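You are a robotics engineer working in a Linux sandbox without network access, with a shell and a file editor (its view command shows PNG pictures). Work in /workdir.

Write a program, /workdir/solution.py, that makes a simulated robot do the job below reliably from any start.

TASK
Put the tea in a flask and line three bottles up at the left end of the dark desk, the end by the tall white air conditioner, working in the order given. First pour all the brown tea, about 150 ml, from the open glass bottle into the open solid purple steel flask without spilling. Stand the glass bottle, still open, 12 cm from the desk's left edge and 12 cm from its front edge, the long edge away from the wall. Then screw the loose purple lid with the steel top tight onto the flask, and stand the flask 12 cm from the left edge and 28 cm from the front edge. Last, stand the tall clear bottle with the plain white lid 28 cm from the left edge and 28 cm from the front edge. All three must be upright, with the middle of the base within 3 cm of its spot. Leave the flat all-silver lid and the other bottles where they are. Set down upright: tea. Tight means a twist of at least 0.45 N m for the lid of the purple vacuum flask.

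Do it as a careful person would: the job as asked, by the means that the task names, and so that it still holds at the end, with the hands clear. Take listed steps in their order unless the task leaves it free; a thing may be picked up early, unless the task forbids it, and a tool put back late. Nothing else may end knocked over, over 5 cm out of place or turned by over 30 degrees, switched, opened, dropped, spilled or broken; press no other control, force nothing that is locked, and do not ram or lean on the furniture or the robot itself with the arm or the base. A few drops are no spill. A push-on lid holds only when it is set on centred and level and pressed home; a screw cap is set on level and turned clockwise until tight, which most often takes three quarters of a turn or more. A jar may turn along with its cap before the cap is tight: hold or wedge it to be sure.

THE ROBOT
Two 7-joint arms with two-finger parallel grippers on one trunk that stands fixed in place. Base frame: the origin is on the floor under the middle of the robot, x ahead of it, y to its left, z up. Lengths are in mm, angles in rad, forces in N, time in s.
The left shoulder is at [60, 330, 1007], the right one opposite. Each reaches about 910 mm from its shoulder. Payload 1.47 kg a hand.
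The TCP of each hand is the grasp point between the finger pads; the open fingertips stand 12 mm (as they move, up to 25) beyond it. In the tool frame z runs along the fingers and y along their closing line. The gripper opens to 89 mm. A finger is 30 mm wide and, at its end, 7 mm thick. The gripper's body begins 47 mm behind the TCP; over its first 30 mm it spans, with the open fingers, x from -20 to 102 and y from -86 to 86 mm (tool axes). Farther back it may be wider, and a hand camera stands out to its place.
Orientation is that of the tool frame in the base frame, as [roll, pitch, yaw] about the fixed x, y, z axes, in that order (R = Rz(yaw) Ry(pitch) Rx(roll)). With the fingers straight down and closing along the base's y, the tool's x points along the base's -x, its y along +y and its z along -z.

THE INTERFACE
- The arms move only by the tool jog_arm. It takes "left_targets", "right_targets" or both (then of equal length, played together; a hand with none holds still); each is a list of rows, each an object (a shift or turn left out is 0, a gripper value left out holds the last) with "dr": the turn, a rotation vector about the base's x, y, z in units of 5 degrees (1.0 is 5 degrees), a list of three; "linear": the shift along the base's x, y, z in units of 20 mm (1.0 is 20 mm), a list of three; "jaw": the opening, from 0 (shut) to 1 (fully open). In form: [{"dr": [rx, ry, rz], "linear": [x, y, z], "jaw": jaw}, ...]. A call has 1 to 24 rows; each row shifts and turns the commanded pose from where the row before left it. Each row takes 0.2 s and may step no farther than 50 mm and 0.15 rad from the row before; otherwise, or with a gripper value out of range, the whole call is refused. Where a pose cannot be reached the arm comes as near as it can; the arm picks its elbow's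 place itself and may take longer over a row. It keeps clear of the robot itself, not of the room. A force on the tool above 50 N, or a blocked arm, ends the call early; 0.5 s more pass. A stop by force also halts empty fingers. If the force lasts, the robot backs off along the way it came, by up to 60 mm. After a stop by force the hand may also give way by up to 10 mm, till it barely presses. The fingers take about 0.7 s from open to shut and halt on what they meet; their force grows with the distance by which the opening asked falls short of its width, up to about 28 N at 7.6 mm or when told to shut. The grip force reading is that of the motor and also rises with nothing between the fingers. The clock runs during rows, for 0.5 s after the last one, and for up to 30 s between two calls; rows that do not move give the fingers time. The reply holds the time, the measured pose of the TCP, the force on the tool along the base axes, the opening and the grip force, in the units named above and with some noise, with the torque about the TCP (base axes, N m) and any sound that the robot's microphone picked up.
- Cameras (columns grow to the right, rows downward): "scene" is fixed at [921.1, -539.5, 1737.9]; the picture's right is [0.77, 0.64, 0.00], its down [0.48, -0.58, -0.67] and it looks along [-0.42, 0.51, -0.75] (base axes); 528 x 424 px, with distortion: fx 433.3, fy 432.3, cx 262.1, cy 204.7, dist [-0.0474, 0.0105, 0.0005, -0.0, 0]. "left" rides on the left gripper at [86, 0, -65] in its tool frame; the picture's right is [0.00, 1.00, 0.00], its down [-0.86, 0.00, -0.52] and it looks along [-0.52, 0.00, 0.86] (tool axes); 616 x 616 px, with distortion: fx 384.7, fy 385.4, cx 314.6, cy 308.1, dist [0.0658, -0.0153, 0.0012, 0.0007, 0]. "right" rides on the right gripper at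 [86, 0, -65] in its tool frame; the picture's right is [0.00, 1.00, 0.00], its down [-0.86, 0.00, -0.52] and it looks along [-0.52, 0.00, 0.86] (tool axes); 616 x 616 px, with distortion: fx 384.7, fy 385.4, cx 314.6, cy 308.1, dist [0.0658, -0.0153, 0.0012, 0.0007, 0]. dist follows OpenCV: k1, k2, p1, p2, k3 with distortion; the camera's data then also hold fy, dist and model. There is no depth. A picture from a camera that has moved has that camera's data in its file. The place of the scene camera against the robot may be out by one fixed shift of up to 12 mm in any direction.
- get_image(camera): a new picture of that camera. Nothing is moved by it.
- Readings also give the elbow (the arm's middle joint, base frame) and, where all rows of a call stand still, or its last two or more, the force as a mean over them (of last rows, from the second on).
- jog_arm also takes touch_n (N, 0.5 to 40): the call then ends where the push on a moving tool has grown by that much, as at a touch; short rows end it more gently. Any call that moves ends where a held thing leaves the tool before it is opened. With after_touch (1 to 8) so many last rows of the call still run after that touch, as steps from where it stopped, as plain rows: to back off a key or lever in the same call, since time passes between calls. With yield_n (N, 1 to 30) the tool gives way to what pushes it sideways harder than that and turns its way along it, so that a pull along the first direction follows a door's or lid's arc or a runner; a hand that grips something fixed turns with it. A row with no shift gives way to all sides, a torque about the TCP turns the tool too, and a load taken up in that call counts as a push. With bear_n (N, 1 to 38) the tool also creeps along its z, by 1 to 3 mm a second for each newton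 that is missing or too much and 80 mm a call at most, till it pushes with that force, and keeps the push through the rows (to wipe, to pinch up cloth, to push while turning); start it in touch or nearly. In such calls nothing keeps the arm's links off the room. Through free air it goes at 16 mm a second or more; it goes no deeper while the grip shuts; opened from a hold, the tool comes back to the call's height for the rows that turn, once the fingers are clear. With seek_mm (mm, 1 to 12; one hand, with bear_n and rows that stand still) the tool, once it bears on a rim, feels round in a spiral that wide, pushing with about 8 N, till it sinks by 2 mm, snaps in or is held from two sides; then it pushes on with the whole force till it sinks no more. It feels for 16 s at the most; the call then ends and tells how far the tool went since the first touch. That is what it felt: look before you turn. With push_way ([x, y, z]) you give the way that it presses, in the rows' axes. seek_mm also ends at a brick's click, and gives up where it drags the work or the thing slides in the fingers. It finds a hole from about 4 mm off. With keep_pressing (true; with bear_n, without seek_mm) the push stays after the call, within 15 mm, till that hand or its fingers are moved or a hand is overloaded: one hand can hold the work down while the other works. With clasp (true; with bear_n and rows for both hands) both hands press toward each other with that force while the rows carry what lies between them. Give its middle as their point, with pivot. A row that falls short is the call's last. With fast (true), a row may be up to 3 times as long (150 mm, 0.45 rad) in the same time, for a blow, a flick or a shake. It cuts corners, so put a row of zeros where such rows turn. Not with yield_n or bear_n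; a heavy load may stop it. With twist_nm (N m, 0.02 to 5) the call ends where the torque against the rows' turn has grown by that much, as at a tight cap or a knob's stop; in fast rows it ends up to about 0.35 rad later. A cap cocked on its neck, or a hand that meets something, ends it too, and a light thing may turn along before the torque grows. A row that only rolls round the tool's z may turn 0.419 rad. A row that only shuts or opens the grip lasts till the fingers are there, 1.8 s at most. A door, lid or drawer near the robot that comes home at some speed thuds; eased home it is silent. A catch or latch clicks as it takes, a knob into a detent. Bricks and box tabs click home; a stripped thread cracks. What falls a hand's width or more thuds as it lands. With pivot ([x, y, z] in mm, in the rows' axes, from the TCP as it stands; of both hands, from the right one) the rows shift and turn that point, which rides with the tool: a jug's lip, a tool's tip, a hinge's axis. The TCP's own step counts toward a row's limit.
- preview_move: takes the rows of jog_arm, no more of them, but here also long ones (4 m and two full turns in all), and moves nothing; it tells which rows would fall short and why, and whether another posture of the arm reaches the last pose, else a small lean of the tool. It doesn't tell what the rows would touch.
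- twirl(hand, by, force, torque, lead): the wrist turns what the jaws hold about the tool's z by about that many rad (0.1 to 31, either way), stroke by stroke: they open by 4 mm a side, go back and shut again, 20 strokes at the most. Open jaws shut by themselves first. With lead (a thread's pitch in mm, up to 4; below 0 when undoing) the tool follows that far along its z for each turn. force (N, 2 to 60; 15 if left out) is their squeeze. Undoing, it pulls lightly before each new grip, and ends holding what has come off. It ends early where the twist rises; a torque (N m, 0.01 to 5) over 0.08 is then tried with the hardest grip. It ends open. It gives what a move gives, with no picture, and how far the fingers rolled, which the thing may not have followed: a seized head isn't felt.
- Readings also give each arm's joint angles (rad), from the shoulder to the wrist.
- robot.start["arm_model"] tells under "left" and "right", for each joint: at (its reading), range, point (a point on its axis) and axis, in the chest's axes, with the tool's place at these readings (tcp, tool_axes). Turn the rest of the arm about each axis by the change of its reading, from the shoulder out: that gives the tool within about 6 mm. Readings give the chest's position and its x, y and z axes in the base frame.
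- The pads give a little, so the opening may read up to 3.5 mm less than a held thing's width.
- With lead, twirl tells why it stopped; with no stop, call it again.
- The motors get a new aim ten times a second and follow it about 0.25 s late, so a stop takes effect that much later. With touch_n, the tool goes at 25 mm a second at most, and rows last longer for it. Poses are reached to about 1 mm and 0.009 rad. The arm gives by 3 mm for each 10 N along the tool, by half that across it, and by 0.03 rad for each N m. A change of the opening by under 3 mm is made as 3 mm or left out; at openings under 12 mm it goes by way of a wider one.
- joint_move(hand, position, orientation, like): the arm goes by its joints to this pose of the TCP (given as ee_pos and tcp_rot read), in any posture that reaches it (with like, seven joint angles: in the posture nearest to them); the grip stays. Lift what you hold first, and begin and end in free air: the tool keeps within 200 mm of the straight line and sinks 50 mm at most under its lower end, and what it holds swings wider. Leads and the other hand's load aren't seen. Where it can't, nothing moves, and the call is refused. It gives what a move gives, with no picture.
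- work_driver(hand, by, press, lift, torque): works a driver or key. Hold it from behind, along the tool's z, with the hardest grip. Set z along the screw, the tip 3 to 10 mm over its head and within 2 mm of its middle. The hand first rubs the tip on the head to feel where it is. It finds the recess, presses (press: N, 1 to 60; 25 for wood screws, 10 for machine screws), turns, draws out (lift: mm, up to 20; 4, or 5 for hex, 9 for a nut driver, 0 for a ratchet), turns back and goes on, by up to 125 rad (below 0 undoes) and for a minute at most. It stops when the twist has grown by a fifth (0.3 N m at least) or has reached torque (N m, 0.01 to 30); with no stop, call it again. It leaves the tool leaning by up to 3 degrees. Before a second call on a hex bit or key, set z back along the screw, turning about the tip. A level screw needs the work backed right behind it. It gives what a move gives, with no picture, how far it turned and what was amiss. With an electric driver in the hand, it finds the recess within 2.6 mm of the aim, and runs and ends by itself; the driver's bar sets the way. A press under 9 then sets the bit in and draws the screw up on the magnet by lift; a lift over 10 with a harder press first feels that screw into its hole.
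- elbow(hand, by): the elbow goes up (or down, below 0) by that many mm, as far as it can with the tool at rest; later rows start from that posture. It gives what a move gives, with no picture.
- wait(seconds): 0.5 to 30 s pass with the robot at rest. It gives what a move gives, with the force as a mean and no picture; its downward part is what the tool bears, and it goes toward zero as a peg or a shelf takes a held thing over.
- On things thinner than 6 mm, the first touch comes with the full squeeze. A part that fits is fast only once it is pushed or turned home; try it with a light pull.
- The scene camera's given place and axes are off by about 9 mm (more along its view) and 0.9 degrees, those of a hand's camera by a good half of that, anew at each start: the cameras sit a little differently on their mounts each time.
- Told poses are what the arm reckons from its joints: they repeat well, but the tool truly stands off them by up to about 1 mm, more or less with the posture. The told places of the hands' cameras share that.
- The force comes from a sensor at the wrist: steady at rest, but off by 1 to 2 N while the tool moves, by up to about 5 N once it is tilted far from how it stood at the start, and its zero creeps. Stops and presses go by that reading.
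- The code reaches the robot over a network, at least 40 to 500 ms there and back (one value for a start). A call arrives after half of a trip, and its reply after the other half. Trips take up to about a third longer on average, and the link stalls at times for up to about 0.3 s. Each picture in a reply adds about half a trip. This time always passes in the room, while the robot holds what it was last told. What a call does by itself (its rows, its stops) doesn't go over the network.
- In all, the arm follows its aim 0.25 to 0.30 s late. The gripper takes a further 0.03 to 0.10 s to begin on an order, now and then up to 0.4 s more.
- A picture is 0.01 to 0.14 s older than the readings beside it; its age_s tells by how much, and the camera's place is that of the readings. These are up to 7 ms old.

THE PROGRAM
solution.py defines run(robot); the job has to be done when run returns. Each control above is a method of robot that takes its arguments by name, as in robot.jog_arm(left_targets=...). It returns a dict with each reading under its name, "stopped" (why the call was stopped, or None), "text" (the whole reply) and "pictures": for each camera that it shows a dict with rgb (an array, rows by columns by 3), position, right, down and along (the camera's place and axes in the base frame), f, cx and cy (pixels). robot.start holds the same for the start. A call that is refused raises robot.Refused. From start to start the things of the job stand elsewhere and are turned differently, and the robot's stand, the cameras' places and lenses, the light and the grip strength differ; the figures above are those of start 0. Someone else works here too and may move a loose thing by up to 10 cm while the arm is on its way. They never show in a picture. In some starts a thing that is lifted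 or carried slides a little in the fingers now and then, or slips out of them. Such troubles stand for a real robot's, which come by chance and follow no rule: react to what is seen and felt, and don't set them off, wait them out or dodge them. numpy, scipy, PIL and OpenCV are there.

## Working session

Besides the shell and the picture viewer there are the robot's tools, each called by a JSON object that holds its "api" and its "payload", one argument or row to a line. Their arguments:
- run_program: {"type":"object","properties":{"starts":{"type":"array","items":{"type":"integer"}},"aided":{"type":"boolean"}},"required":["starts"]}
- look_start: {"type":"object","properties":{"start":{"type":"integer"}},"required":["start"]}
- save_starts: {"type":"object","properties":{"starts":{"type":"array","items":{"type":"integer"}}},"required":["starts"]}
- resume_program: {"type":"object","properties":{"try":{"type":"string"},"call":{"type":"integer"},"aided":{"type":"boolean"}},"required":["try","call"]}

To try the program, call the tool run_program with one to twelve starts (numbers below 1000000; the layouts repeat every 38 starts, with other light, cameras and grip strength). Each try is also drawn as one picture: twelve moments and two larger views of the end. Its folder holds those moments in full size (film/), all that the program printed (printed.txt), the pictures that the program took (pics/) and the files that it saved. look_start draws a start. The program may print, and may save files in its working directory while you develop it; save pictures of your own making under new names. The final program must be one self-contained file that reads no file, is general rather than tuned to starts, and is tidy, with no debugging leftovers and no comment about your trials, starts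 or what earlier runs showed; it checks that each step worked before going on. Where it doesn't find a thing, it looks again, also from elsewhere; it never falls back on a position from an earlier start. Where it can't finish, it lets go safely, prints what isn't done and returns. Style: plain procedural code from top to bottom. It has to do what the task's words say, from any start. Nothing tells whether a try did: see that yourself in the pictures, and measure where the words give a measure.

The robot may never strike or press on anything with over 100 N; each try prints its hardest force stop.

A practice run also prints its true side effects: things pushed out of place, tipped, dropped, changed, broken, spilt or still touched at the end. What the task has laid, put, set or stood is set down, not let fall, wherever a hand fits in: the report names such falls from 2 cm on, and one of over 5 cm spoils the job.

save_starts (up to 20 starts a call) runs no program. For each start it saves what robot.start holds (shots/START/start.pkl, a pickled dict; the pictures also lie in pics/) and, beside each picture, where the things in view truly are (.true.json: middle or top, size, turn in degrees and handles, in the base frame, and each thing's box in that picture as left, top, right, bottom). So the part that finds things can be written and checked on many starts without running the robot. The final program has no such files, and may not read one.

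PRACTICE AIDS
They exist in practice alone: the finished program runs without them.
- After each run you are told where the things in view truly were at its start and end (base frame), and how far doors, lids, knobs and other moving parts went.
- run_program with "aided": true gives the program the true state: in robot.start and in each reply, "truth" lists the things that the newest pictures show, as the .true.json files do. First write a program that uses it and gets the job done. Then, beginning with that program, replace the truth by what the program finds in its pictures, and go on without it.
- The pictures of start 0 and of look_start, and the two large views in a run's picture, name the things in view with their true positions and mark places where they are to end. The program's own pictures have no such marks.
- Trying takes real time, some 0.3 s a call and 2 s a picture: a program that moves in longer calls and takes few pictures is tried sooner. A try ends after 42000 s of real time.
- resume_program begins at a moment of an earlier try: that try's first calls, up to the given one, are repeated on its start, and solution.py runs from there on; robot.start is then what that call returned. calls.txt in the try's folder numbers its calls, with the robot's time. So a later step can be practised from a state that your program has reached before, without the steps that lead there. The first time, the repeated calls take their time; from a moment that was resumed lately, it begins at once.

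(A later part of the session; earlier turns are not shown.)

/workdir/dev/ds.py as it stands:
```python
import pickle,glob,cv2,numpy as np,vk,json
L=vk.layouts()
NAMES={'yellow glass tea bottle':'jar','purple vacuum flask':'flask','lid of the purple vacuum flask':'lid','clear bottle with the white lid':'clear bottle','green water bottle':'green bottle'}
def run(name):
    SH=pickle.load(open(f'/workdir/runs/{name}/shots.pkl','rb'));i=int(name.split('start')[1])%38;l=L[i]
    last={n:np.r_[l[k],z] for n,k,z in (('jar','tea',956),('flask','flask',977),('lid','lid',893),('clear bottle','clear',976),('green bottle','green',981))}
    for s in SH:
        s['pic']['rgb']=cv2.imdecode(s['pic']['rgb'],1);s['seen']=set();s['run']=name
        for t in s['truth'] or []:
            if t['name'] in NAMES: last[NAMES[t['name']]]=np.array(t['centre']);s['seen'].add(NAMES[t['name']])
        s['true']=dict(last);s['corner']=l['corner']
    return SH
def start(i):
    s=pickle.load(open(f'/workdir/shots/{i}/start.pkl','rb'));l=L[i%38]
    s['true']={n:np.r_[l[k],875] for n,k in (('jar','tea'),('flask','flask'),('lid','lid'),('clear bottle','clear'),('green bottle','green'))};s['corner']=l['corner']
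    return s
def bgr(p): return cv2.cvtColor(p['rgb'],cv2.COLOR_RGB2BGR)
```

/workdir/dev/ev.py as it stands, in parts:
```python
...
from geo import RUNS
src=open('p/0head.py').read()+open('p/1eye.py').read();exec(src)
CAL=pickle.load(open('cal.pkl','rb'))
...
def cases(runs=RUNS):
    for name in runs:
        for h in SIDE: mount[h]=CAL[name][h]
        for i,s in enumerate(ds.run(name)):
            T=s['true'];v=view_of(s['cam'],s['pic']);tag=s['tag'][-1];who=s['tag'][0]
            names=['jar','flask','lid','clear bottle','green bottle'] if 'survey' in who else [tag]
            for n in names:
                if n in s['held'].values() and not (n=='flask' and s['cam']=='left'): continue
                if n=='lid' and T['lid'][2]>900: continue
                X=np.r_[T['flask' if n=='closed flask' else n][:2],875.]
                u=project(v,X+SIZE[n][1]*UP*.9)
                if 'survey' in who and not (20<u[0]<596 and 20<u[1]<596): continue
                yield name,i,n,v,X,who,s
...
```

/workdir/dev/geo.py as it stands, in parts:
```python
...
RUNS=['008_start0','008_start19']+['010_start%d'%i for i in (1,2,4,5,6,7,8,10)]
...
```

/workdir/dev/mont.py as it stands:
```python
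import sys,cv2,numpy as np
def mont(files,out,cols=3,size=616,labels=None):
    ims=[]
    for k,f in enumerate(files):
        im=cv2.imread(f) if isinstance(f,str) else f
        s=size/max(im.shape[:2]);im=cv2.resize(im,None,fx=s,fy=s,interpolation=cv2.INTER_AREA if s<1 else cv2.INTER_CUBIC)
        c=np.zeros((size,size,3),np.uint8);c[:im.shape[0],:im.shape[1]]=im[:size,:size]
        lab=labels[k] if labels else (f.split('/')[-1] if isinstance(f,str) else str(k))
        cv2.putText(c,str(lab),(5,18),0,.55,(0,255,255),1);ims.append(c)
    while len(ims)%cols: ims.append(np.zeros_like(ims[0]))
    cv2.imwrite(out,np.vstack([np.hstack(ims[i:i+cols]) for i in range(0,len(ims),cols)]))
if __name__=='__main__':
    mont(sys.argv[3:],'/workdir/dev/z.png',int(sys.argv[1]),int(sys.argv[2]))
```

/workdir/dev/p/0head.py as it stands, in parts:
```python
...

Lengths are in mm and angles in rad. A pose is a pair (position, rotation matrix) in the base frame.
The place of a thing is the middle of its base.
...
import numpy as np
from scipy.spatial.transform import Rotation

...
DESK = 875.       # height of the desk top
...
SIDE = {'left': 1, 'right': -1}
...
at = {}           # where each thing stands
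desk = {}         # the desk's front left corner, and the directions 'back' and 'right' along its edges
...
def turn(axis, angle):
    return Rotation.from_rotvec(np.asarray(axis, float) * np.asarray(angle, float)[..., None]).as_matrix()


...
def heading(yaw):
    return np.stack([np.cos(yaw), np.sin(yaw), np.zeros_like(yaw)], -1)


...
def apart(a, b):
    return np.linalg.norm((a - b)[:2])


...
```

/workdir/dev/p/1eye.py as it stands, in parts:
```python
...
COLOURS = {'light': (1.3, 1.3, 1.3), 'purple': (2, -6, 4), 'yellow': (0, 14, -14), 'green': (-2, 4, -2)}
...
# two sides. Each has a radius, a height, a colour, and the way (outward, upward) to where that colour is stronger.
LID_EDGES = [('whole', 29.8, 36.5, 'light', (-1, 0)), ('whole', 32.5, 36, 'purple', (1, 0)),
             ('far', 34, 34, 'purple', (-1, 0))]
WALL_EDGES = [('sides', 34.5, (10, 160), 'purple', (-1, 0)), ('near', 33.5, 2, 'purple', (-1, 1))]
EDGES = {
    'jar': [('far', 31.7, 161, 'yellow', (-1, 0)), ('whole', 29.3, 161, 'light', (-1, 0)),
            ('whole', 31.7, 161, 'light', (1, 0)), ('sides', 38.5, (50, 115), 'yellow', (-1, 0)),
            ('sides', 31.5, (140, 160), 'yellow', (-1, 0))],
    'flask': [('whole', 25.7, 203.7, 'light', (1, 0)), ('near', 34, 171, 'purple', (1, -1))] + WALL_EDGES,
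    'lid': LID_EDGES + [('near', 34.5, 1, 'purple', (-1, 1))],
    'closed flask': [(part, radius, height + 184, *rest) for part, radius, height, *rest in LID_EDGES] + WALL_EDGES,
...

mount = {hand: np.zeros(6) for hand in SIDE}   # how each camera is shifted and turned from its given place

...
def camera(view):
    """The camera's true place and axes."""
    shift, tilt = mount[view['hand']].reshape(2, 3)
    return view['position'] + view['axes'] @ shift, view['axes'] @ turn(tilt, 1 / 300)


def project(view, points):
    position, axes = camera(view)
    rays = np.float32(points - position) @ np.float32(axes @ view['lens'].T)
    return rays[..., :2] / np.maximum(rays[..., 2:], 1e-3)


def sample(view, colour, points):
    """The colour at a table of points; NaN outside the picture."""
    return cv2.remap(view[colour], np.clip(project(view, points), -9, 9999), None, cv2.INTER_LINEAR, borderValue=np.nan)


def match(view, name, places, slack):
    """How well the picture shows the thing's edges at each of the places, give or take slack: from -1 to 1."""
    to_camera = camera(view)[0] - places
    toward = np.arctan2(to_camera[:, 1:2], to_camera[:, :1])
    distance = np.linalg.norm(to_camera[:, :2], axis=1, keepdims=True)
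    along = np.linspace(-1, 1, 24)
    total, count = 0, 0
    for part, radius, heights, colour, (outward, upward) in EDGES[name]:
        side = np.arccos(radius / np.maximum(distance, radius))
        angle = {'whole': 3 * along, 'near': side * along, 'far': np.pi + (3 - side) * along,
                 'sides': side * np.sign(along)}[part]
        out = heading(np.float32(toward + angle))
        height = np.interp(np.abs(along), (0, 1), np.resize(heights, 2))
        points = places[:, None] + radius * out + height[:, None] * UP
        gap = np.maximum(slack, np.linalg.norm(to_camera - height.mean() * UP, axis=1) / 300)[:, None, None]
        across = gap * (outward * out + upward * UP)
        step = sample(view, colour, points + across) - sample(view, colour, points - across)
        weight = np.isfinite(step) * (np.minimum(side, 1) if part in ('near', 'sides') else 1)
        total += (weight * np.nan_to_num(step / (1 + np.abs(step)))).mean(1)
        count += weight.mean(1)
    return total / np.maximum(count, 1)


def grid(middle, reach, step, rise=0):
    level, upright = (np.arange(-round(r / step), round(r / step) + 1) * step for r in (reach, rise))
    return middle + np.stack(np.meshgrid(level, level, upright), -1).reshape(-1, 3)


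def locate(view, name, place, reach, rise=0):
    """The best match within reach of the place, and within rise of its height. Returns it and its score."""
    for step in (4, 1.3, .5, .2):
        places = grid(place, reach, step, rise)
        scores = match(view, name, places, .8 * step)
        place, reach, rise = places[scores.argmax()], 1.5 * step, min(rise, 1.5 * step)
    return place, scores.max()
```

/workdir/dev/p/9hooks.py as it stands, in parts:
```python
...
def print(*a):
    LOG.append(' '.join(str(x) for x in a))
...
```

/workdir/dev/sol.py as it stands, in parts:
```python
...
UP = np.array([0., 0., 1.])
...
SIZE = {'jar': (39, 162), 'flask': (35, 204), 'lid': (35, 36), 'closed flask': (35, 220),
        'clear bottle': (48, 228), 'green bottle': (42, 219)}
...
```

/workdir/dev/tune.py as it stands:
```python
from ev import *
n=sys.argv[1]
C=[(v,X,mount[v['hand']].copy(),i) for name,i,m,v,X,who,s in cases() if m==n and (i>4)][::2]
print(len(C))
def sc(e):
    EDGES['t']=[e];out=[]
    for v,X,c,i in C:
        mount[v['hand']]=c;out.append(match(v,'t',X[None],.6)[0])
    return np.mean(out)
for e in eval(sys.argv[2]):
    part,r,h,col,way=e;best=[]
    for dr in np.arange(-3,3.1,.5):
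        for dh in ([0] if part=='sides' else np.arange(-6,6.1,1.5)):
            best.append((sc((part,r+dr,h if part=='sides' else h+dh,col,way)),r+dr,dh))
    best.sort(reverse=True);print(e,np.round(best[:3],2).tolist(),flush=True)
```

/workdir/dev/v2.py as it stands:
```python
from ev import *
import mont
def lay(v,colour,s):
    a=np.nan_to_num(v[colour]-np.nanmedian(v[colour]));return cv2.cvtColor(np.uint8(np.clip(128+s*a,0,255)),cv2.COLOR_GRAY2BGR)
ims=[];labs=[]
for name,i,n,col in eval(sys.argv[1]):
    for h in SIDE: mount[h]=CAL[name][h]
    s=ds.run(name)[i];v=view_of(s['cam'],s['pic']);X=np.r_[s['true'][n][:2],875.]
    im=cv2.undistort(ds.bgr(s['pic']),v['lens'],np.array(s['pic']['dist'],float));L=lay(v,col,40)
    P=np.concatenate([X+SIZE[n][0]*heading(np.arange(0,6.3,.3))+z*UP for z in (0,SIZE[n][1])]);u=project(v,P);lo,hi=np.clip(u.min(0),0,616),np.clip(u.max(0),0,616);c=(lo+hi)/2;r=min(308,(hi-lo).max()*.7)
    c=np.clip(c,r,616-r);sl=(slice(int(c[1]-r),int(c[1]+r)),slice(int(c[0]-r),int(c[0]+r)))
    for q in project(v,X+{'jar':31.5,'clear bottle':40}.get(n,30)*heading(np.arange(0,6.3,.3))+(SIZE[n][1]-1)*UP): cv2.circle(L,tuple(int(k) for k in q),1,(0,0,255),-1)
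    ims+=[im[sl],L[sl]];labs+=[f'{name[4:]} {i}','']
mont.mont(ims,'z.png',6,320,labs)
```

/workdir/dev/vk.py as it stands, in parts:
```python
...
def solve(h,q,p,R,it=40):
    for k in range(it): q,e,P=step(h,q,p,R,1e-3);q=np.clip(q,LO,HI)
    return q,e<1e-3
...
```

```bash
cd /workdir/dev; python3 - <<'E'
s=open('p/1eye.py').read()
s=s.replace("('whole', 32.5, 36, 'purple'","('whole', 32, 36, 'purple'").replace("('far', 34, 34, 'purple'","('far', 35, 35, 'purple'").replace("('near', 33.5, 2, 'purple'","('near', 34.5, 1, 'purple'")
s=s.replace("('near', 34, 171, 'purple', (1, -1))","('near', 33, 174, 'purple', (1, -1))")
s=s.replace("""        step = sample(view, colour, points + across) - sample(view, colour, points - across)
""","""        if part == 'line':
            across = (gap + 1) * out
            step = np.minimum(sample(view, colour, points + across), sample(view, colour, points - across)) - sample(view, colour, points)
            step = 2 * step
        else:
            step = sample(view, colour, points + across) - sample(view, colour, points - across)
""").replace("{'whole': 3 * along,","{'whole': 3 * along, 'line': 3 * along,")
s=s.replace("for step in (4, 1.3, .5, .2):","for step in STEPS:").replace(".8 * step)",".7 * step)").replace("mount = {","STEPS = (2, .7, .2)\nmount = {")
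open('p/1eye.py','w').write(s)
E
cat > var.py <<'E'
from ev import *
n=sys.argv[1]
C=[]
for name,i,m,v,X,who,s in cases():
    if m!=n: continue
    for k in ('green','purple'): 
        if not (k=='purple' and n in('flask','lid','closed flask')): v.pop(k)
    v['y2']=np.maximum(v['yellow'],np.nanmedian(v['yellow'])-.2);v['mix']=v['light']+.3*v['y2']
    if 'survey' in who:
        u=project(v,X+SIZE[n][1]*UP)
        if u[1]>400 and abs(u[0]-310)>120: continue
    C.append((v,X,mount[v['hand']].copy(),name,i))
for label,E in eval(open(sys.argv[2]).read()).items():
    EDGES[n]=E;R=[]
    for v,X,c,name,i in C:
        mount[v['hand']]=c
        G=grid(X+[1,.7,0],80,2);S=match(v,n,G,1.4);far=np.linalg.norm(G-X,axis=1)>8
        p,sc=locate(v,n,X+[1,.7,0],8);d=np.linalg.norm(camera(v)[0]-X-SIZE[n][1]*UP)
        R.append((np.linalg.norm(p-X),sc,S[~far].max(),S[far].max(),S[~far].max()-S[far].max(),d))
    R=np.array(R);print(label,len(R),'fails',(R[:,4]<0).sum());print(np.percentile(R,[0,5,50,95,100],axis=0))
    for k in np.argsort(R[:,4])[:5]: print('   ',C[k][3:],R[k])
    sys.stdout.flush()
E
cat > j.txt <<'E'
{'a':[('line',31,161.5,'light',(0,0)),('whole',29.3,162,'y2',(-1,0)),('sides',38,(50,115),'y2',(-1,0))],
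 'b':[('line',31,161.5,'mix',(0,0)),('far',29.3,162,'y2',(-1,0)),('sides',38,(50,115),'y2',(-1,0))],
 'c':[('whole',30,161.5,'light',(-1,0)),('whole',32.2,161.5,'light',(1,0)),('whole',29.3,162,'y2',(-1,0)),('sides',38,(50,115),'y2',(-1,0))],
 'd':[('whole',32.2,161.5,'light',(1,0)),('whole',29.5,162,'mix',(-1,0))],
 'e':[('line',31,161.5,'light',(0,0)),('whole',29.3,162,'y2',(-1,0))],
 'f':[('line',31,161.5,'light',(0,0)),('whole',29.3,162,'yellow',(-1,0))]}
E
cat > c.txt <<'E'
{'a':[('far',40.5,226,'light',(-1,0)),('sides',40.7,(182,222),'light',(-1,0)),('near',40.5,178,'light',(-1,1)),('near',38,2,'light',(-1,1)),('sides',38,(5,50),'light',(-1,0))],
 'b':[('far',40.5,226,'light',(-1,0)),('sides',40.7,(182,222),'light',(-1,0)),('near',40.5,176,'light',(-1,1)),('near',38,2,'light',(-1,1)),('sides',38,(5,50),'light',(-1,0))]}
E
python3 var.py jar j.txt > t1.txt & python3 var.py "clear bottle" c.txt; python3 tune.py "clear bottle" "[('near',40.5,178,'light',(-1,1))]"; python3 tune.py flask "[('near',33,176,'purple',(1,-1))]"; wait; cat t1.txt
```

```text
a 104 fails 4
[[  0.2    0.09   0.15   0.2   -0.24  70.02]
 [  0.24   0.29   0.37   0.21   0.02  76.82]
 [  1.09   0.52   0.55   0.28   0.27 215.15]
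 [  4.08   0.63   0.61   0.39   0.38 405.3 ]
 [  9.94   0.66   0.67   0.47   0.42 412.35]]
    ('010_start6', 62) [ 3.45  0.14  0.15  0.39 -0.24 74.2 ]
    ('010_start5', 70) [ 9.94  0.09  0.16  0.35 -0.2  70.02]
    ('010_start4', 62) [ 6.21  0.19  0.28  0.37 -0.09 75.2 ]
    ('010_start10', 62) [ 0.81  0.29  0.37  0.39 -0.02 76.35]
    ('010_start6', 59) [  1.     0.28   0.35   0.34   0.01 130.26]
b 104 fails 7
[[  0.1    0.08   0.17   0.2   -0.18  70.02]
 [  0.22   0.26   0.35   0.21  -0.03  76.82]
 [  1.25   0.52   0.55   0.28   0.26 215.15]
 [  5.63   0.63   0.61   0.39   0.38 405.3 ]
 [ 10.28   0.66   0.67   0.5    0.42 412.35]]
    ('010_start5', 70) [ 8.1   0.08  0.17  0.35 -0.18 70.02]
    ('010_start6', 62) [ 3.3   0.19  0.25  0.39 -0.14 74.2 ]
    ('010_start5', 69) [ 3.13  0.21  0.32  0.4  -0.08 98.83]
    ('008_start19', 62) [10.28  0.23  0.38  0.43 -0.06 78.4 ]
    ('010_start5', 68) [  2.01   0.3    0.34   0.39  -0.04 131.69]
32
('near', 40.5, 178, 'light', (-1, 1)) [[0.36, 40.5, 0.0], [0.34, 40.0, 0.0], [0.34, 41.0, 0.0]]
66
('near', 33, 176, 'purple', (1, -1)) [[0.41, 32.5, 4.5], [0.4, 32.0, 4.5], [0.39, 32.0, 3.0]]
a 121 fails 15
[[  0.     0.01   0.     0.07  -0.13  44.37]
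 [  0.3    0.07   0.08   0.08  -0.04  49.93]
 [  1.08   0.25   0.25   0.12   0.12 237.11]
 [  5.05   0.37   0.36   0.24   0.24 439.71]
 [  9.62   0.42   0.44   0.32   0.28 477.44]]
    ('010_start2', 11) [ 5.92  0.11  0.11  0.24 -0.13 44.37]
    ('008_start19', 11) [ 1.36  0.03  0.2   0.29 -0.09 49.93]
    ('010_start1', 3) [  9.18   0.01   0.     0.08  -0.08 337.36]
    ('010_start1', 11) [ 0.3   0.08  0.21  0.29 -0.08 53.11]
    ('010_start8', 3) [  9.62   0.09   0.02   0.09  -0.07 325.21]
b 121 fails 7
[[  0.1    0.03   0.04   0.07  -0.1   44.37]
 [  0.3    0.09   0.12   0.08  -0.    49.93]
 [  1.1    0.28   0.3    0.11   0.18 237.11]
 [  3.54   0.42   0.41   0.24   0.29 439.71]
 [  9.53   0.46   0.5    0.32   0.34 477.44]]
    ('010_start2', 11) [ 6.04  0.11  0.14  0.24 -0.1  44.37]
    ('010_start2', 10) [ 6.46  0.08  0.12  0.2  -0.07 77.43]
    ('008_start19', 11) [ 2.77  0.03  0.25  0.32 -0.07 49.93]
    ('010_start1', 11) [ 0.54  0.12  0.23  0.29 -0.06 53.11]
    ('010_start1', 3) [  0.51   0.05   0.04   0.08  -0.04 337.36]
c 121 fails 8
[[  0.     0.1    0.08   0.08  -0.08  44.37]
 [  0.22   0.12   0.14   0.09  -0.02  49.93]
 [  1.06   0.26   0.25   0.13   0.12 237.11]
 [  3.35   0.36   0.34   0.25   0.2  439.71]
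 [  9.53   0.39   0.4    0.29   0.23 477.44]]
    ('010_start2', 11) [ 5.66  0.13  0.16  0.24 -0.08 44.37]
    ('010_start6', 11) [ 4.18  0.12  0.21  0.29 -0.08 47.86]
    ('010_start2', 10) [ 5.55  0.11  0.16  0.22 -0.06 77.43]
    ('008_start19', 11) [ 0.8   0.1   0.22  0.28 -0.06 49.93]
    ('010_start1', 11) [ 0.61  0.16  0.25  0.29 -0.04 53.11]
d 121 fails 14
[[  0.1    0.12   0.11   0.08  -0.08  44.37]
 [  0.28   0.14   0.15   0.09  -0.03  49.93]
 [  1.2    0.28   0.28   0.15   0.13 237.11]
 [  4.49   0.39   0.37   0.23   0.23 439.71]
 [  9.43   0.42   0.43   0.27   0.27 477.44]]
    ('010_start2', 11) [ 5.66  0.14  0.18  0.26 -0.08 44.37]
    ('010_start2', 10) [ 4.49  0.16  0.15  0.23 -0.08 77.43]
    ('010_start6', 11) [ 2.06  0.13  0.16  0.23 -0.07 47.86]
    ('008_start0', 10) [ 1.    0.19  0.2   0.27 -0.06 92.19]
    ('010_start8', 6) [  9.43   0.18   0.15   0.19  -0.04 231.44]
e 121 fails 5
[[  0.    -0.03  -0.02   0.    -0.05  44.37]
 [  0.22   0.07   0.08   0.02   0.01  49.93]
 [  1.12   0.25   0.24   0.06   0.16 237.11]
 [  5.05   0.37   0.38   0.16   0.29 439.71]
 [  9.67   0.43   0.42   0.21   0.32 477.44]]
    ('010_start2', 11) [ 5.92  0.11  0.11  0.16 -0.05 44.37]
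    ('010_start1', 5) [  9.67  -0.03  -0.02   0.02  -0.04 284.28]
    ('010_start5', 18) [ 1.14  0.1   0.11  0.13 -0.02 78.91]
    ('010_start8', 5) [  0.67   0.22   0.02   0.04  -0.02 274.13]
    ('010_start1', 3) [  5.92  -0.01  -0.     0.    -0.01 337.36]
f 121 fails 9
[[  0.     0.    -0.01   0.02  -0.09  44.37]
 [  0.3    0.06   0.08   0.03  -0.02  49.93]
 [  1.12   0.26   0.24   0.07   0.15 237.11]
 [  3.47   0.38   0.41   0.17   0.3  439.71]
 [  8.24   0.42   0.46   0.23   0.33 477.44]]
    ('010_start2', 11) [ 8.04  0.07  0.11  0.19 -0.09 44.37]
    ('010_start1', 11) [ 0.3   0.06  0.15  0.23 -0.08 53.11]
    ('010_start1', 5) [  0.54   0.17  -0.01   0.06  -0.07 284.28]
    ('010_start1', 3) [  8.24   0.    -0.01   0.03  -0.04 337.36]
    ('010_start7', 6) [  0.78   0.19   0.06   0.1   -0.03 242.66]
```

```bash
cd /workdir/dev; python3 v2.py "[('010_start2',i,'jar','yellow') for i in (9,10,11)]+[('010_start1',i,'jar','yellow') for i in (3,5,11)]+[('010_start8',i,'jar','yellow') for i in (3,5,6)]+[('008_start19',11,'jar','yellow'),('010_start5',18,'jar','yellow'),('010_start7',6,'jar','yellow')]+[('010_start6',62,'clear bottle','light'),('010_start5',70,'clear bottle','light'),('010_start6',59,'clear bottle','light')]"
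```

```text
(no output)
```

View /workdir/dev/z.png

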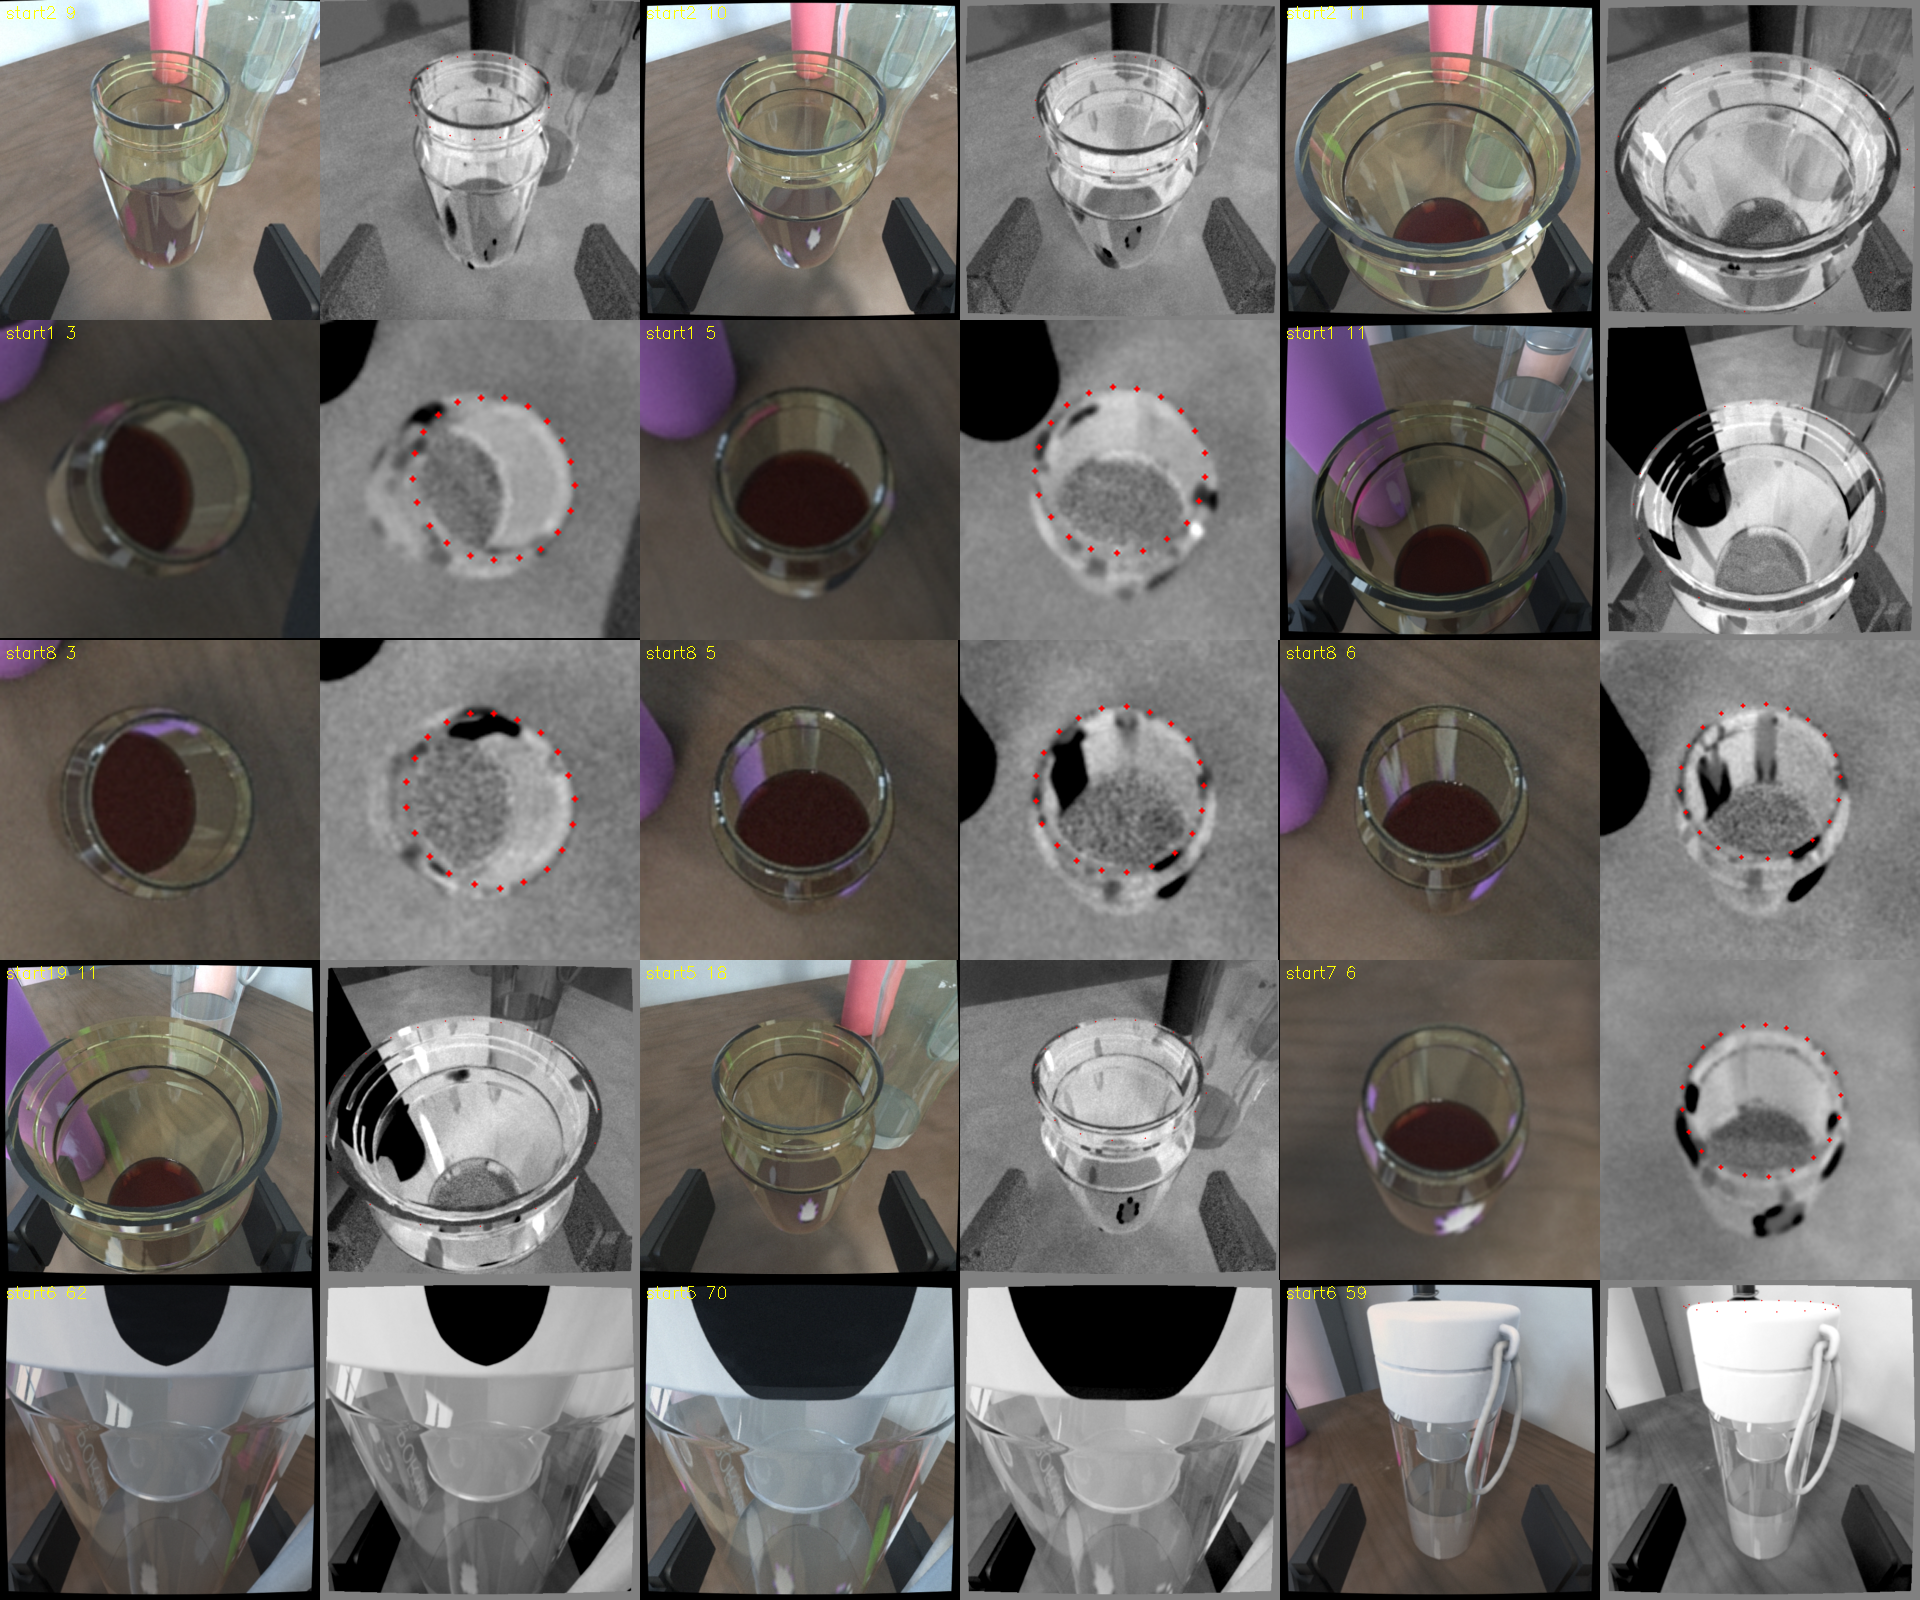

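```bash
cd /workdir/dev; sed -i "s/('near', 33, 174, 'purple', (1, -1))/('near', 33.5, 177, 'purple', (1, -1))/" p/1eye.py; cat > var.py <<'E'
from ev import *
n=sys.argv[1]
COLOURS.clear();COLOURS.update(r=(1,0,0),g=(0,1,0),b=(0,0,1))
C=[]
for name,i,m,v,X,who,s in cases():
    if m!=n or (name=='010_start2' and i>8): continue
    if np.linalg.norm(camera(v)[0]-X-SIZE[n][1]*UP)<(65 if n=='jar' else 85): continue
    if 'survey' in who:
        u=project(v,X+SIZE[n][1]*UP)
        if u[1]>400 and abs(u[0]-310)>120: continue
    C.append((v,X,mount[v['hand']].copy(),name,i))
for label,E in eval(open(sys.argv[2]).read()).items():
    EDGES[n]=E;R=[]
    for v0,X,c,name,i in C:
        mount[v0['hand']]=c;v=dict(v0)
        for e in E:
            w=e[3];a=w[0]*v['r']+w[1]*v['g']+w[2]*v['b']
            v[w]=np.maximum(a,np.nanmedian(a[::8,::8])-w[3]) if len(w)>3 else a
        G=grid(X+[1,.7,0],70,2);S=match(v,n,G,1.4);far=np.linalg.norm(G-X,axis=1)>8
        p,sc=locate(v,n,X+[1,.7,0],8);d=np.linalg.norm(camera(v)[0]-X-SIZE[n][1]*UP)
        R.append((np.linalg.norm(p-X),sc,S[~far].max(),S[far].max(),S[~far].max()-S[far].max(),d))
    R=np.array(R);print(label,len(R),'fails',(R[:,4]<0).sum());print(np.percentile(R,[0,5,50,95,100],axis=0))
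    for k in np.argsort(R[:,4])[:3]: print('   ',C[k][3:],R[k])
    sys.stdout.flush()
E
cat > j.txt <<'E'
{'a':[('line',31,161.5,(8,0,-4),(0,0)),('far',29.3,162,(0,14,-14,.2),(-1,0)),('sides',38,(50,115),(0,14,-14,.2),(-1,0))],
 'b':[('line',31,161.5,(10,0,-8),(0,0)),('far',29.3,162,(0,14,-14,.2),(-1,0)),('sides',38,(50,115),(0,14,-14,.2),(-1,0))],
 'c':[('line',31,161.5,(10,0,-6),(0,0)),('far',29.3,162,(0,14,-14,.2),(-1,0))]}
E
cat > c.txt <<'E'
{'d':[('whole',32.2,161.5,(10,0,-6),(1,0)),('whole',30,161.5,(10,0,-6),(-1,0)),('far',29.3,162,(0,14,-14,.2),(-1,0)),('sides',38,(50,115),(0,14,-14,.2),(-1,0))],
 'e':[('whole',32.2,161.5,(10,0,-6),(1,0)),('whole',30,161.5,(10,0,-6),(-1,0)),('far',29.3,162,(0,14,-14,.2),(-1,0))],
 'f':[('whole',32.2,161.5,(12,-4,-4),(1,0)),('whole',29.7,161.5,(8,2,-9),(-1,0))]}
E
python3 var.py jar j.txt > t1.txt & python3 var.py jar c.txt; wait; cat t1.txt
```

```text
d 107 fails 0
[[  0.1    0.14   0.21   0.09   0.    76.8 ]
 [  0.22   0.19   0.25   0.1    0.08  83.71]
 [  1.04   0.37   0.36   0.13   0.23 274.13]
 [  3.04   0.47   0.48   0.23   0.34 441.1 ]
 [  5.5    0.52   0.54   0.31   0.38 477.44]]
    ('010_start6', 10) [ 2.91  0.14  0.25  0.25  0.   81.47]
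    ('010_start5', 10) [ 2.14  0.14  0.28  0.22  0.06 77.84]
    ('010_start7', 6) [  0.5    0.32   0.24   0.17   0.07 242.66]
e 107 fails 1
[[  0.1    0.13   0.23   0.07  -0.    76.8 ]
 [  0.22   0.2    0.29   0.09   0.14  83.71]
 [  1.1    0.41   0.39   0.13   0.26 274.13]
 [  3.2    0.51   0.52   0.23   0.37 441.1 ]
 [  5.7    0.53   0.56   0.27   0.44 477.44]]
    ('010_start6', 10) [ 3.54  0.14  0.23  0.23 -0.   81.47]
    ('010_start5', 18) [ 3.23  0.13  0.26  0.23  0.03 78.91]
    ('010_start5', 10) [ 2.14  0.15  0.27  0.2   0.07 77.84]
f 107 fails 0
[[  0.1    0.19   0.28   0.09   0.02  76.8 ]
 [  0.26   0.3    0.31   0.11   0.17  83.71]
 [  1.1    0.44   0.44   0.14   0.28 274.13]
 [  2.83   0.53   0.58   0.26   0.41 441.1 ]
 [  5.7    0.58   0.61   0.3    0.49 477.44]]
    ('010_start5', 18) [ 2.18  0.19  0.28  0.26  0.02 78.91]
    ('010_start6', 10) [ 3.54  0.2   0.3   0.26  0.03 81.47]
    ('010_start5', 10) [ 1.84  0.19  0.33  0.22  0.11 77.84]
a 107 fails 0
[[  0.1    0.08   0.12   0.07   0.01  76.8 ]
 [  0.22   0.12   0.18   0.07   0.05  83.71]
 [  1.02   0.35   0.35   0.11   0.23 274.13]
 [  3.22   0.47   0.46   0.17   0.34 441.1 ]
 [  5.5    0.51   0.55   0.3    0.38 477.44]]
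    ('008_start0', 10) [ 0.6   0.11  0.26  0.25  0.01 92.19]
    ('010_start6', 10) [ 3.23  0.09  0.19  0.17  0.01 81.47]
    ('010_start7', 6) [  0.42   0.25   0.16   0.14   0.02 242.66]
b 107 fails 0
[[  0.1    0.05   0.11   0.06   0.02  76.8 ]
 [  0.22   0.13   0.2    0.08   0.07  83.71]
 [  1.26   0.34   0.35   0.11   0.24 274.13]
 [  3.07   0.48   0.5    0.18   0.38 441.1 ]
 [  5.6    0.52   0.56   0.33   0.43 477.44]]
    ('010_start8', 3) [  0.2    0.17   0.11   0.08   0.02 325.21]
    ('010_start6', 10) [ 3.16  0.13  0.19  0.15  0.05 81.47]
    ('008_start0', 10) [ 1.08  0.11  0.29  0.24  0.05 92.19]
c 107 fails 1
[[  0.1    0.01   0.14   0.01  -0.03  76.8 ]
 [  0.22   0.09   0.23   0.03   0.16  83.71]
 [  1.06   0.41   0.39   0.07   0.33 274.13]
 [  3.13   0.52   0.55   0.17   0.47 441.1 ]
 [  5.8    0.57   0.6    0.25   0.54 477.44]]
    ('010_start6', 10) [ 0.95  0.05  0.14  0.17 -0.03 81.47]
    ('010_start5', 10) [ 3.24  0.01  0.18  0.13  0.05 77.84]
    ('010_start5', 18) [ 3.81  0.03  0.17  0.11  0.06 78.91]
```

```bash
cd /workdir/dev; cat > p/1eye.py <<'E'
# ---------------------------------------------------------------- seeing

# Weights of the logarithms of red, green and blue, scaled so that a clear edge is a step of about 1.
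COLOURS = {'light': (1.3, 1.3, 1.3), 'purple': (2, -6, 4), 'red': (12, -4, -4), 'yellow': (8, 2, -9),
           'green': (-2, 4, -2)}
# The edges of each thing, as a camera sees them: the whole of a circle, its near or its far arc, or the two sides
# of a wall. Each has a radius, a height, a colour, and the way (outward, upward) to where that colour is stronger.
LID_EDGES = [('whole', 29.8, 36.5, 'light', (-1, 0)), ('whole', 32, 36, 'purple', (1, 0)),
             ('far', 35, 35, 'purple', (-1, 0))]
WALL_EDGES = [('near', 34.5, 1, 'purple', (-1, 1)), ('sides', 34.5, (10, 160), 'purple', (-1, 0))]
EDGES = {
    'jar': [('whole', 32.2, 161.5, 'red', (1, 0)), ('whole', 29.7, 161.5, 'yellow', (-1, 0))],
    'flask': [('whole', 25.7, 203.7, 'light', (1, 0)), ('near', 33.5, 177, 'purple', (1, -1))] + WALL_EDGES,
    'lid': LID_EDGES + WALL_EDGES[:1],
    'closed flask': [(part, radius, height + 184, *rest) for part, radius, height, *rest in LID_EDGES] + WALL_EDGES,
    'clear bottle': [('far', 40.5, 226, 'light', (-1, 0)), ('sides', 40.7, (182, 222), 'light', (-1, 0)),
                     ('near', 40.5, 178, 'light', (-1, 1)), ('sides', 38, (5, 50), 'light', (-1, 0)),
                     ('near', 38, 2, 'light', (-1, 1))],
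    'green bottle': [('far', 31, 216, 'green', (-1, 0)), ('sides', 31.5, (185, 213), 'green', (-1, 0)),
                     ('near', 31.5, 180, 'green', (-1, 1))]}
SURE = .3         # a match that leaves no doubt

mount = {hand: np.zeros(6) for hand in SIDE}   # how each camera is shifted and turned from its given place


def view_of(hand, picture):
    """A picture without distortion, as one layer for each colour, with the camera's given place."""
    lens = np.array([[picture['f'], 0, picture['cx']], [0, picture['fy'], picture['cy']], [0, 0, 1]])
    image = np.log(cv2.GaussianBlur(np.float32(picture['rgb']), (0, 0), .8) + 15)
    maps = cv2.initUndistortRectifyMap(lens, np.array(picture['dist'], float), None, lens, image.shape[1::-1],
                                       cv2.CV_32FC1)
    image = cv2.remap(image, *maps, cv2.INTER_LINEAR, borderValue=[np.nan] * 3)
    return {'hand': hand, 'lens': lens, 'position': np.array(picture['position'], float),
            'axes': np.array([picture['right'], picture['down'], picture['along']]).T,
            **{colour: image @ np.float32(weights) for colour, weights in COLOURS.items()}}


def camera(view):
    """The camera's true place and axes."""
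    shift, tilt = mount[view['hand']].reshape(2, 3)
    return view['position'] + view['axes'] @ shift, view['axes'] @ turn(tilt, 1 / 300)


def project(view, x, y, z):
    position, axes = camera(view)
    x, y, z = x - position[0].item(), y - position[1].item(), z - position[2].item()
    column, row, depth = (a * x + b * y + c * z for a, b, c in (view['lens'] @ axes.T).tolist())
    return column / np.maximum(depth, 1), row / np.maximum(depth, 1)


def sample(view, colour, x, y, z):
    """The colour at a table of points; NaN outside the picture."""
    column, row = (np.float32(np.clip(pixel, -9, 9999)) for pixel in project(view, x, y, z))
    return cv2.remap(view[colour], column, row, cv2.INTER_LINEAR, borderValue=np.nan)


def match(view, name, places, slack):
    """How well the picture shows the thing's edges at each of the places, give or take slack: from -1 to 1."""
    if len(places) > 1000:
        return np.concatenate([match(view, name, part, slack) for part in np.array_split(places, 2)])
    x, y, z = np.float32(places.T[..., None])
    dx, dy, dz = np.float32((camera(view)[0] - places).T[..., None])
    along = np.linspace(-1, 1, 16 if slack > 2 else 32, dtype=np.float32)
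    total, count = 0, 0
    for part, radius, heights, colour, (outward, upward) in EDGES[name]:
        side = np.arccos(radius / np.maximum(np.hypot(dx, dy), radius))
        angle = np.arctan2(dy, dx) + {'whole': 3 * along, 'near': side * along, 'far': np.pi + (3 - side) * along,
                                      'sides': side * np.sign(along)}[part]
        cos, sin = np.cos(angle), np.sin(angle)
        height = np.float32(np.interp(np.abs(along), (0, 1), np.resize(heights, 2)))
        gap = np.maximum(slack, np.sqrt(dx ** 2 + dy ** 2 + (dz - height.mean()) ** 2) / 300)
        more, less = (sample(view, colour, x + (radius + outward * by) * cos, y + (radius + outward * by) * sin,
                             z + height + upward * by) for by in (gap, -gap))
        weight = np.isfinite(more - less) * (np.minimum(side, 1) if part in ('near', 'sides') else 1)
        total += (weight * np.nan_to_num((more - less) / (1 + np.abs(more - less)))).mean(1)
        count += weight.mean(1)
    return total / np.maximum(count, 1.5)


def grid(middle, reach, step, rise=0):
    level, upright = (np.arange(-round(r / step), round(r / step) + 1) * step for r in (reach, rise))
    return middle + np.stack(np.meshgrid(level, level, upright), -1).reshape(-1, 3)


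def locate(view, name, place, reach, rise=0):
    """The best match within reach of the place, and within rise of its height. Returns it and its score."""
    for step in (2, .7, .2):
        places = grid(place, reach, step, rise)
        scores = match(view, name, places, .7 * step)
        place, reach, rise = places[scores.argmax()], 2 * step, min(rise, 2 * step)
    return place, scores.max()


def vote(views, name, middle, reach):
    """The place on which most of the views agree, even if the cameras are a little off."""
    places = grid(middle, reach, 4)
    across = round(len(places) ** .5)
    votes = sum(cv2.dilate(np.maximum(match(view, name, places, 2.2), 0).reshape(across, -1) ** 2, np.ones((5, 5)))
                for view in views)
    return places[cv2.blur(votes, (3, 3)).argmax()]


def calibrate(views):
    """Correct the cameras' mounts and the things' places till all views agree. Returns the things seen twice."""
    def top(name, place):
        return place + SIZE[name][1] * UP

    def misfit(numbers):
        mount['left'], mount['right'] = numbers[:12].reshape(2, 6)
        at.update(zip(at, np.c_[numbers[12:].reshape(-1, 2), np.full(len(at), DESK)]))
        errors = [np.subtract(project(view, *top(name, at[name])), pixel) for view, name, pixel in sightings]
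        return np.concatenate(errors + [numbers[:12] / np.tile([4, 4, 6, 3, 3, 3], 2)])

    for reach in (22, 6, 4):
        found = [(view, name, *locate(view, name, at[name], reach)) for view in views for name in at]
        sightings = [(view, name, project(view, *top(name, place))) for view, name, place, score in found
                     if score > SURE and np.isfinite(sample(view, 'light', *top(name, place)[:, None]))]
        guess = np.concatenate([mount['left'], mount['right']] + [place[:2] for place in at.values()])
        misfit(least_squares(misfit, guess, loss='soft_l1').x)
    return [name for name in at if sum(name == seen for _, seen, _ in sightings) > 1]


def desk_edge(views, inside, yaw, along):
    """The straight edge that lies from a point on the desk toward the heading: its normal, offset and score."""
    offsets, best = np.arange(30., 700, 1.5)[:, None], (None, None, 0)
    for normal in heading(yaw + np.linspace(-.1, .1, 41)):
        points = inside + offsets[..., None] * normal + along[:, None] * np.cross(UP, normal)
        score = 0
        for view in views:
            layers = np.array([sample(view, colour, *points.transpose(2, 0, 1)) for colour in COLOURS])
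            step = np.linalg.norm(layers[:, 4:] - layers[:, :-4], axis=0)
            score += np.nan_to_num(step ** 2 / (2 + step ** 2)).mean(1)
        if score.max() > best[2]:
            best = normal, inside @ normal + offsets[score.argmax() + 2, 0], score.max()
    return best


def find_desk(views):
    inside = at['flask']
    front, front_offset, front_score = desk_edge(views, inside, np.pi, np.linspace(-400, 400, 80))
    left, left_offset, left_score = desk_edge(views, inside, np.pi / 2, np.linspace(-450, 150, 60))
    corner = np.linalg.solve([front, left, UP], [front_offset, left_offset, DESK])
    desk.update(corner=corner, back=-front, right=-left, sc=(front_score, left_score))

E
sed -i 's/^from scipy.spatial.transform import Rotation/from scipy.optimize import least_squares\nfrom scipy.spatial.transform import Rotation/' p/0head.py
cat > ev2.py <<'E'
from ev import *
for name in RUNS[int(sys.argv[1])::2]:
    SH=ds.run(name);i=int(name.split('start')[1]);S=ds.start(i)
    for h in SIDE: mount[h]=np.zeros(6)
    views=[view_of(h,S['pictures'][h]) for h in SIDE]+[view_of(s['cam'],s['pic']) for s in SH if 'survey' in s['tag'][0]]
    at.clear();t=time.time()
    for n in ('flask','lid','jar','clear bottle','green bottle'): at[n]=vote(views,n,np.array([600,-150,875.]),400)
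    t1=time.time();e0=[apart(at[n],S['true'][n]) for n in at];seen=calibrate(views);t2=time.time();find_desk(views)
    print(name,len(views),np.array(e0),np.array([apart(at[n],S['true'][n]) for n in at]),len(seen),'L',mount['left']-CAL[name]['left'],'R',mount['right']-CAL[name]['right'])
    print('    corner',desk['corner'][:2]-S['corner'],desk['back'][1].round(3),desk['right'][0].round(3),np.array(desk['sc']),'%.1f %.1f %.1f'%(t1-t,t2-t1,time.time()-t2),flush=True)
E
export OMP_NUM_THREADS=1; python3 ev2.py 0 > t1.txt & python3 ev2.py 1; wait; cat t1.txt
```

```text
008_start19 7 [2.83 4.47 5.   2.   9.22] [1.59 1.65 2.3  1.96 5.48] 4 L [-0.77  0.94  2.39  0.05  0.09 -0.33] R [ 1.04 -0.38  1.69  0.45 -0.78 -0.35]
    corner [0.18 0.91] -0.0 -0.005 [3.08 2.18] 7.0 1.1 3.0
010_start2 7 [  1.     0.   233.28   2.83 354.15] [    1.36     0.94 18547.86     2.43   354.15] 3 L [ 0.88  0.68  0.85  1.29 -0.29 -0.28] R [ 2.17  3.28 -2.3   2.31 -1.55 -1.74]
    corner [-3.26 -4.52] -0.0 -0.0 [2.78 2.44] 7.9 1.0 3.1
010_start5 7 [ 2.    2.    7.07  2.   11.  ] [ 1.23  2.37  1.87  1.09 11.  ] 4 L [-0.68  1.73  2.11  1.15 -0.28 -0.17] R [-0.77  1.12  1.35  1.56  0.56  0.41]
    corner [ 3.84 -0.36] -0.005 -0.0 [2.43 2.32] 7.0 1.2 3.0
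010_start7 7 [  5.39   4.   166.97   6.32   8.06] [   0.72    0.91 8455.63    1.06    3.02] 3 L [ 0.57  0.4  -0.21  0.57  0.06 -0.71] R [ 0.21  1.74  1.32  0.84  0.16 -1.17]
    corner [-1.94 -3.06] -0.0 -0.0 [2.74 2.16] 6.0 0.8 3.1
010_start10 7 [  1.     4.   133.28   2.83   1.  ] [  1.27   1.81 135.42   1.03   4.63] 3 L [-0.88 -0.04  0.26  0.31 -0.21 -0.33] R [-0.89 -0.8   1.18 -0.19  1.19 -0.39]
    corner [-0.3  -1.89] -0.0 -0.0 [2.57 2.32] 6.8 0.7 3.0
008_start0 7 [  2.24   2.83   4.47   5.66 373.05] [  0.81   1.99   3.18   3.33 373.05] 4 L [ 2.05 -0.52  2.31 -0.86 -1.41 -3.66] R [-0.17  0.62  4.02  0.48 -0.03 -2.84]
    corner [-0.91 -4.83] 0.005 0.01 [2.45 1.94] 5.4 0.9 2.3
010_start1 7 [4.47 2.83 4.12 4.   7.28] [1.13 0.81 1.51 1.21 5.02] 4 L [ 0.9  -1.8   0.35 -0.99 -1.27  0.03] R [ 1.38  2.3  -0.03  1.38 -0.49  0.05]
    corner [-2.4  -0.47] 0.005 -0.005 [2.27 2.15] 6.3 0.9 3.1
010_start4 7 [1.41 4.   1.41 2.83 1.  ] [ 2.1   1.66  2.43  2.42 33.14] 4 L [ 0.11 -2.19  0.33 -0.87  0.24  0.62] R [ 1.93 -0.68  1.06 -0.17 -0.3  -0.53]
    corner [-1.99 -0.99] -0.0 -0.005 [2.67 2.25] 5.4 0.9 2.8
010_start6 7 [  2.83   4.47   2.24   2.   360.03] [  2.67   1.52   1.82   4.19 360.03] 4 L [ 1.95  0.82  1.57 -0.01  0.01 -1.42] R [-1.42  0.91  0.18 -0.27  0.29 -2.02]
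    corner [-4.13 -1.55] -0.0 -0.0 [2.84 2.36] 6.5 1.0 2.4
010_start8 7 [1.41 2.83 1.   4.   2.24] [0.8  1.06 1.41 2.13 2.24] 4 L [-0.02 -2.57  3.   -2.62 -1.13  0.07] R [ 0.69  2.    0.16  1.23 -0.09  2.25]
    corner [4.44 0.46] -0.01 -0.01 [2.7  2.18] 6.4 1.2 2.8
```

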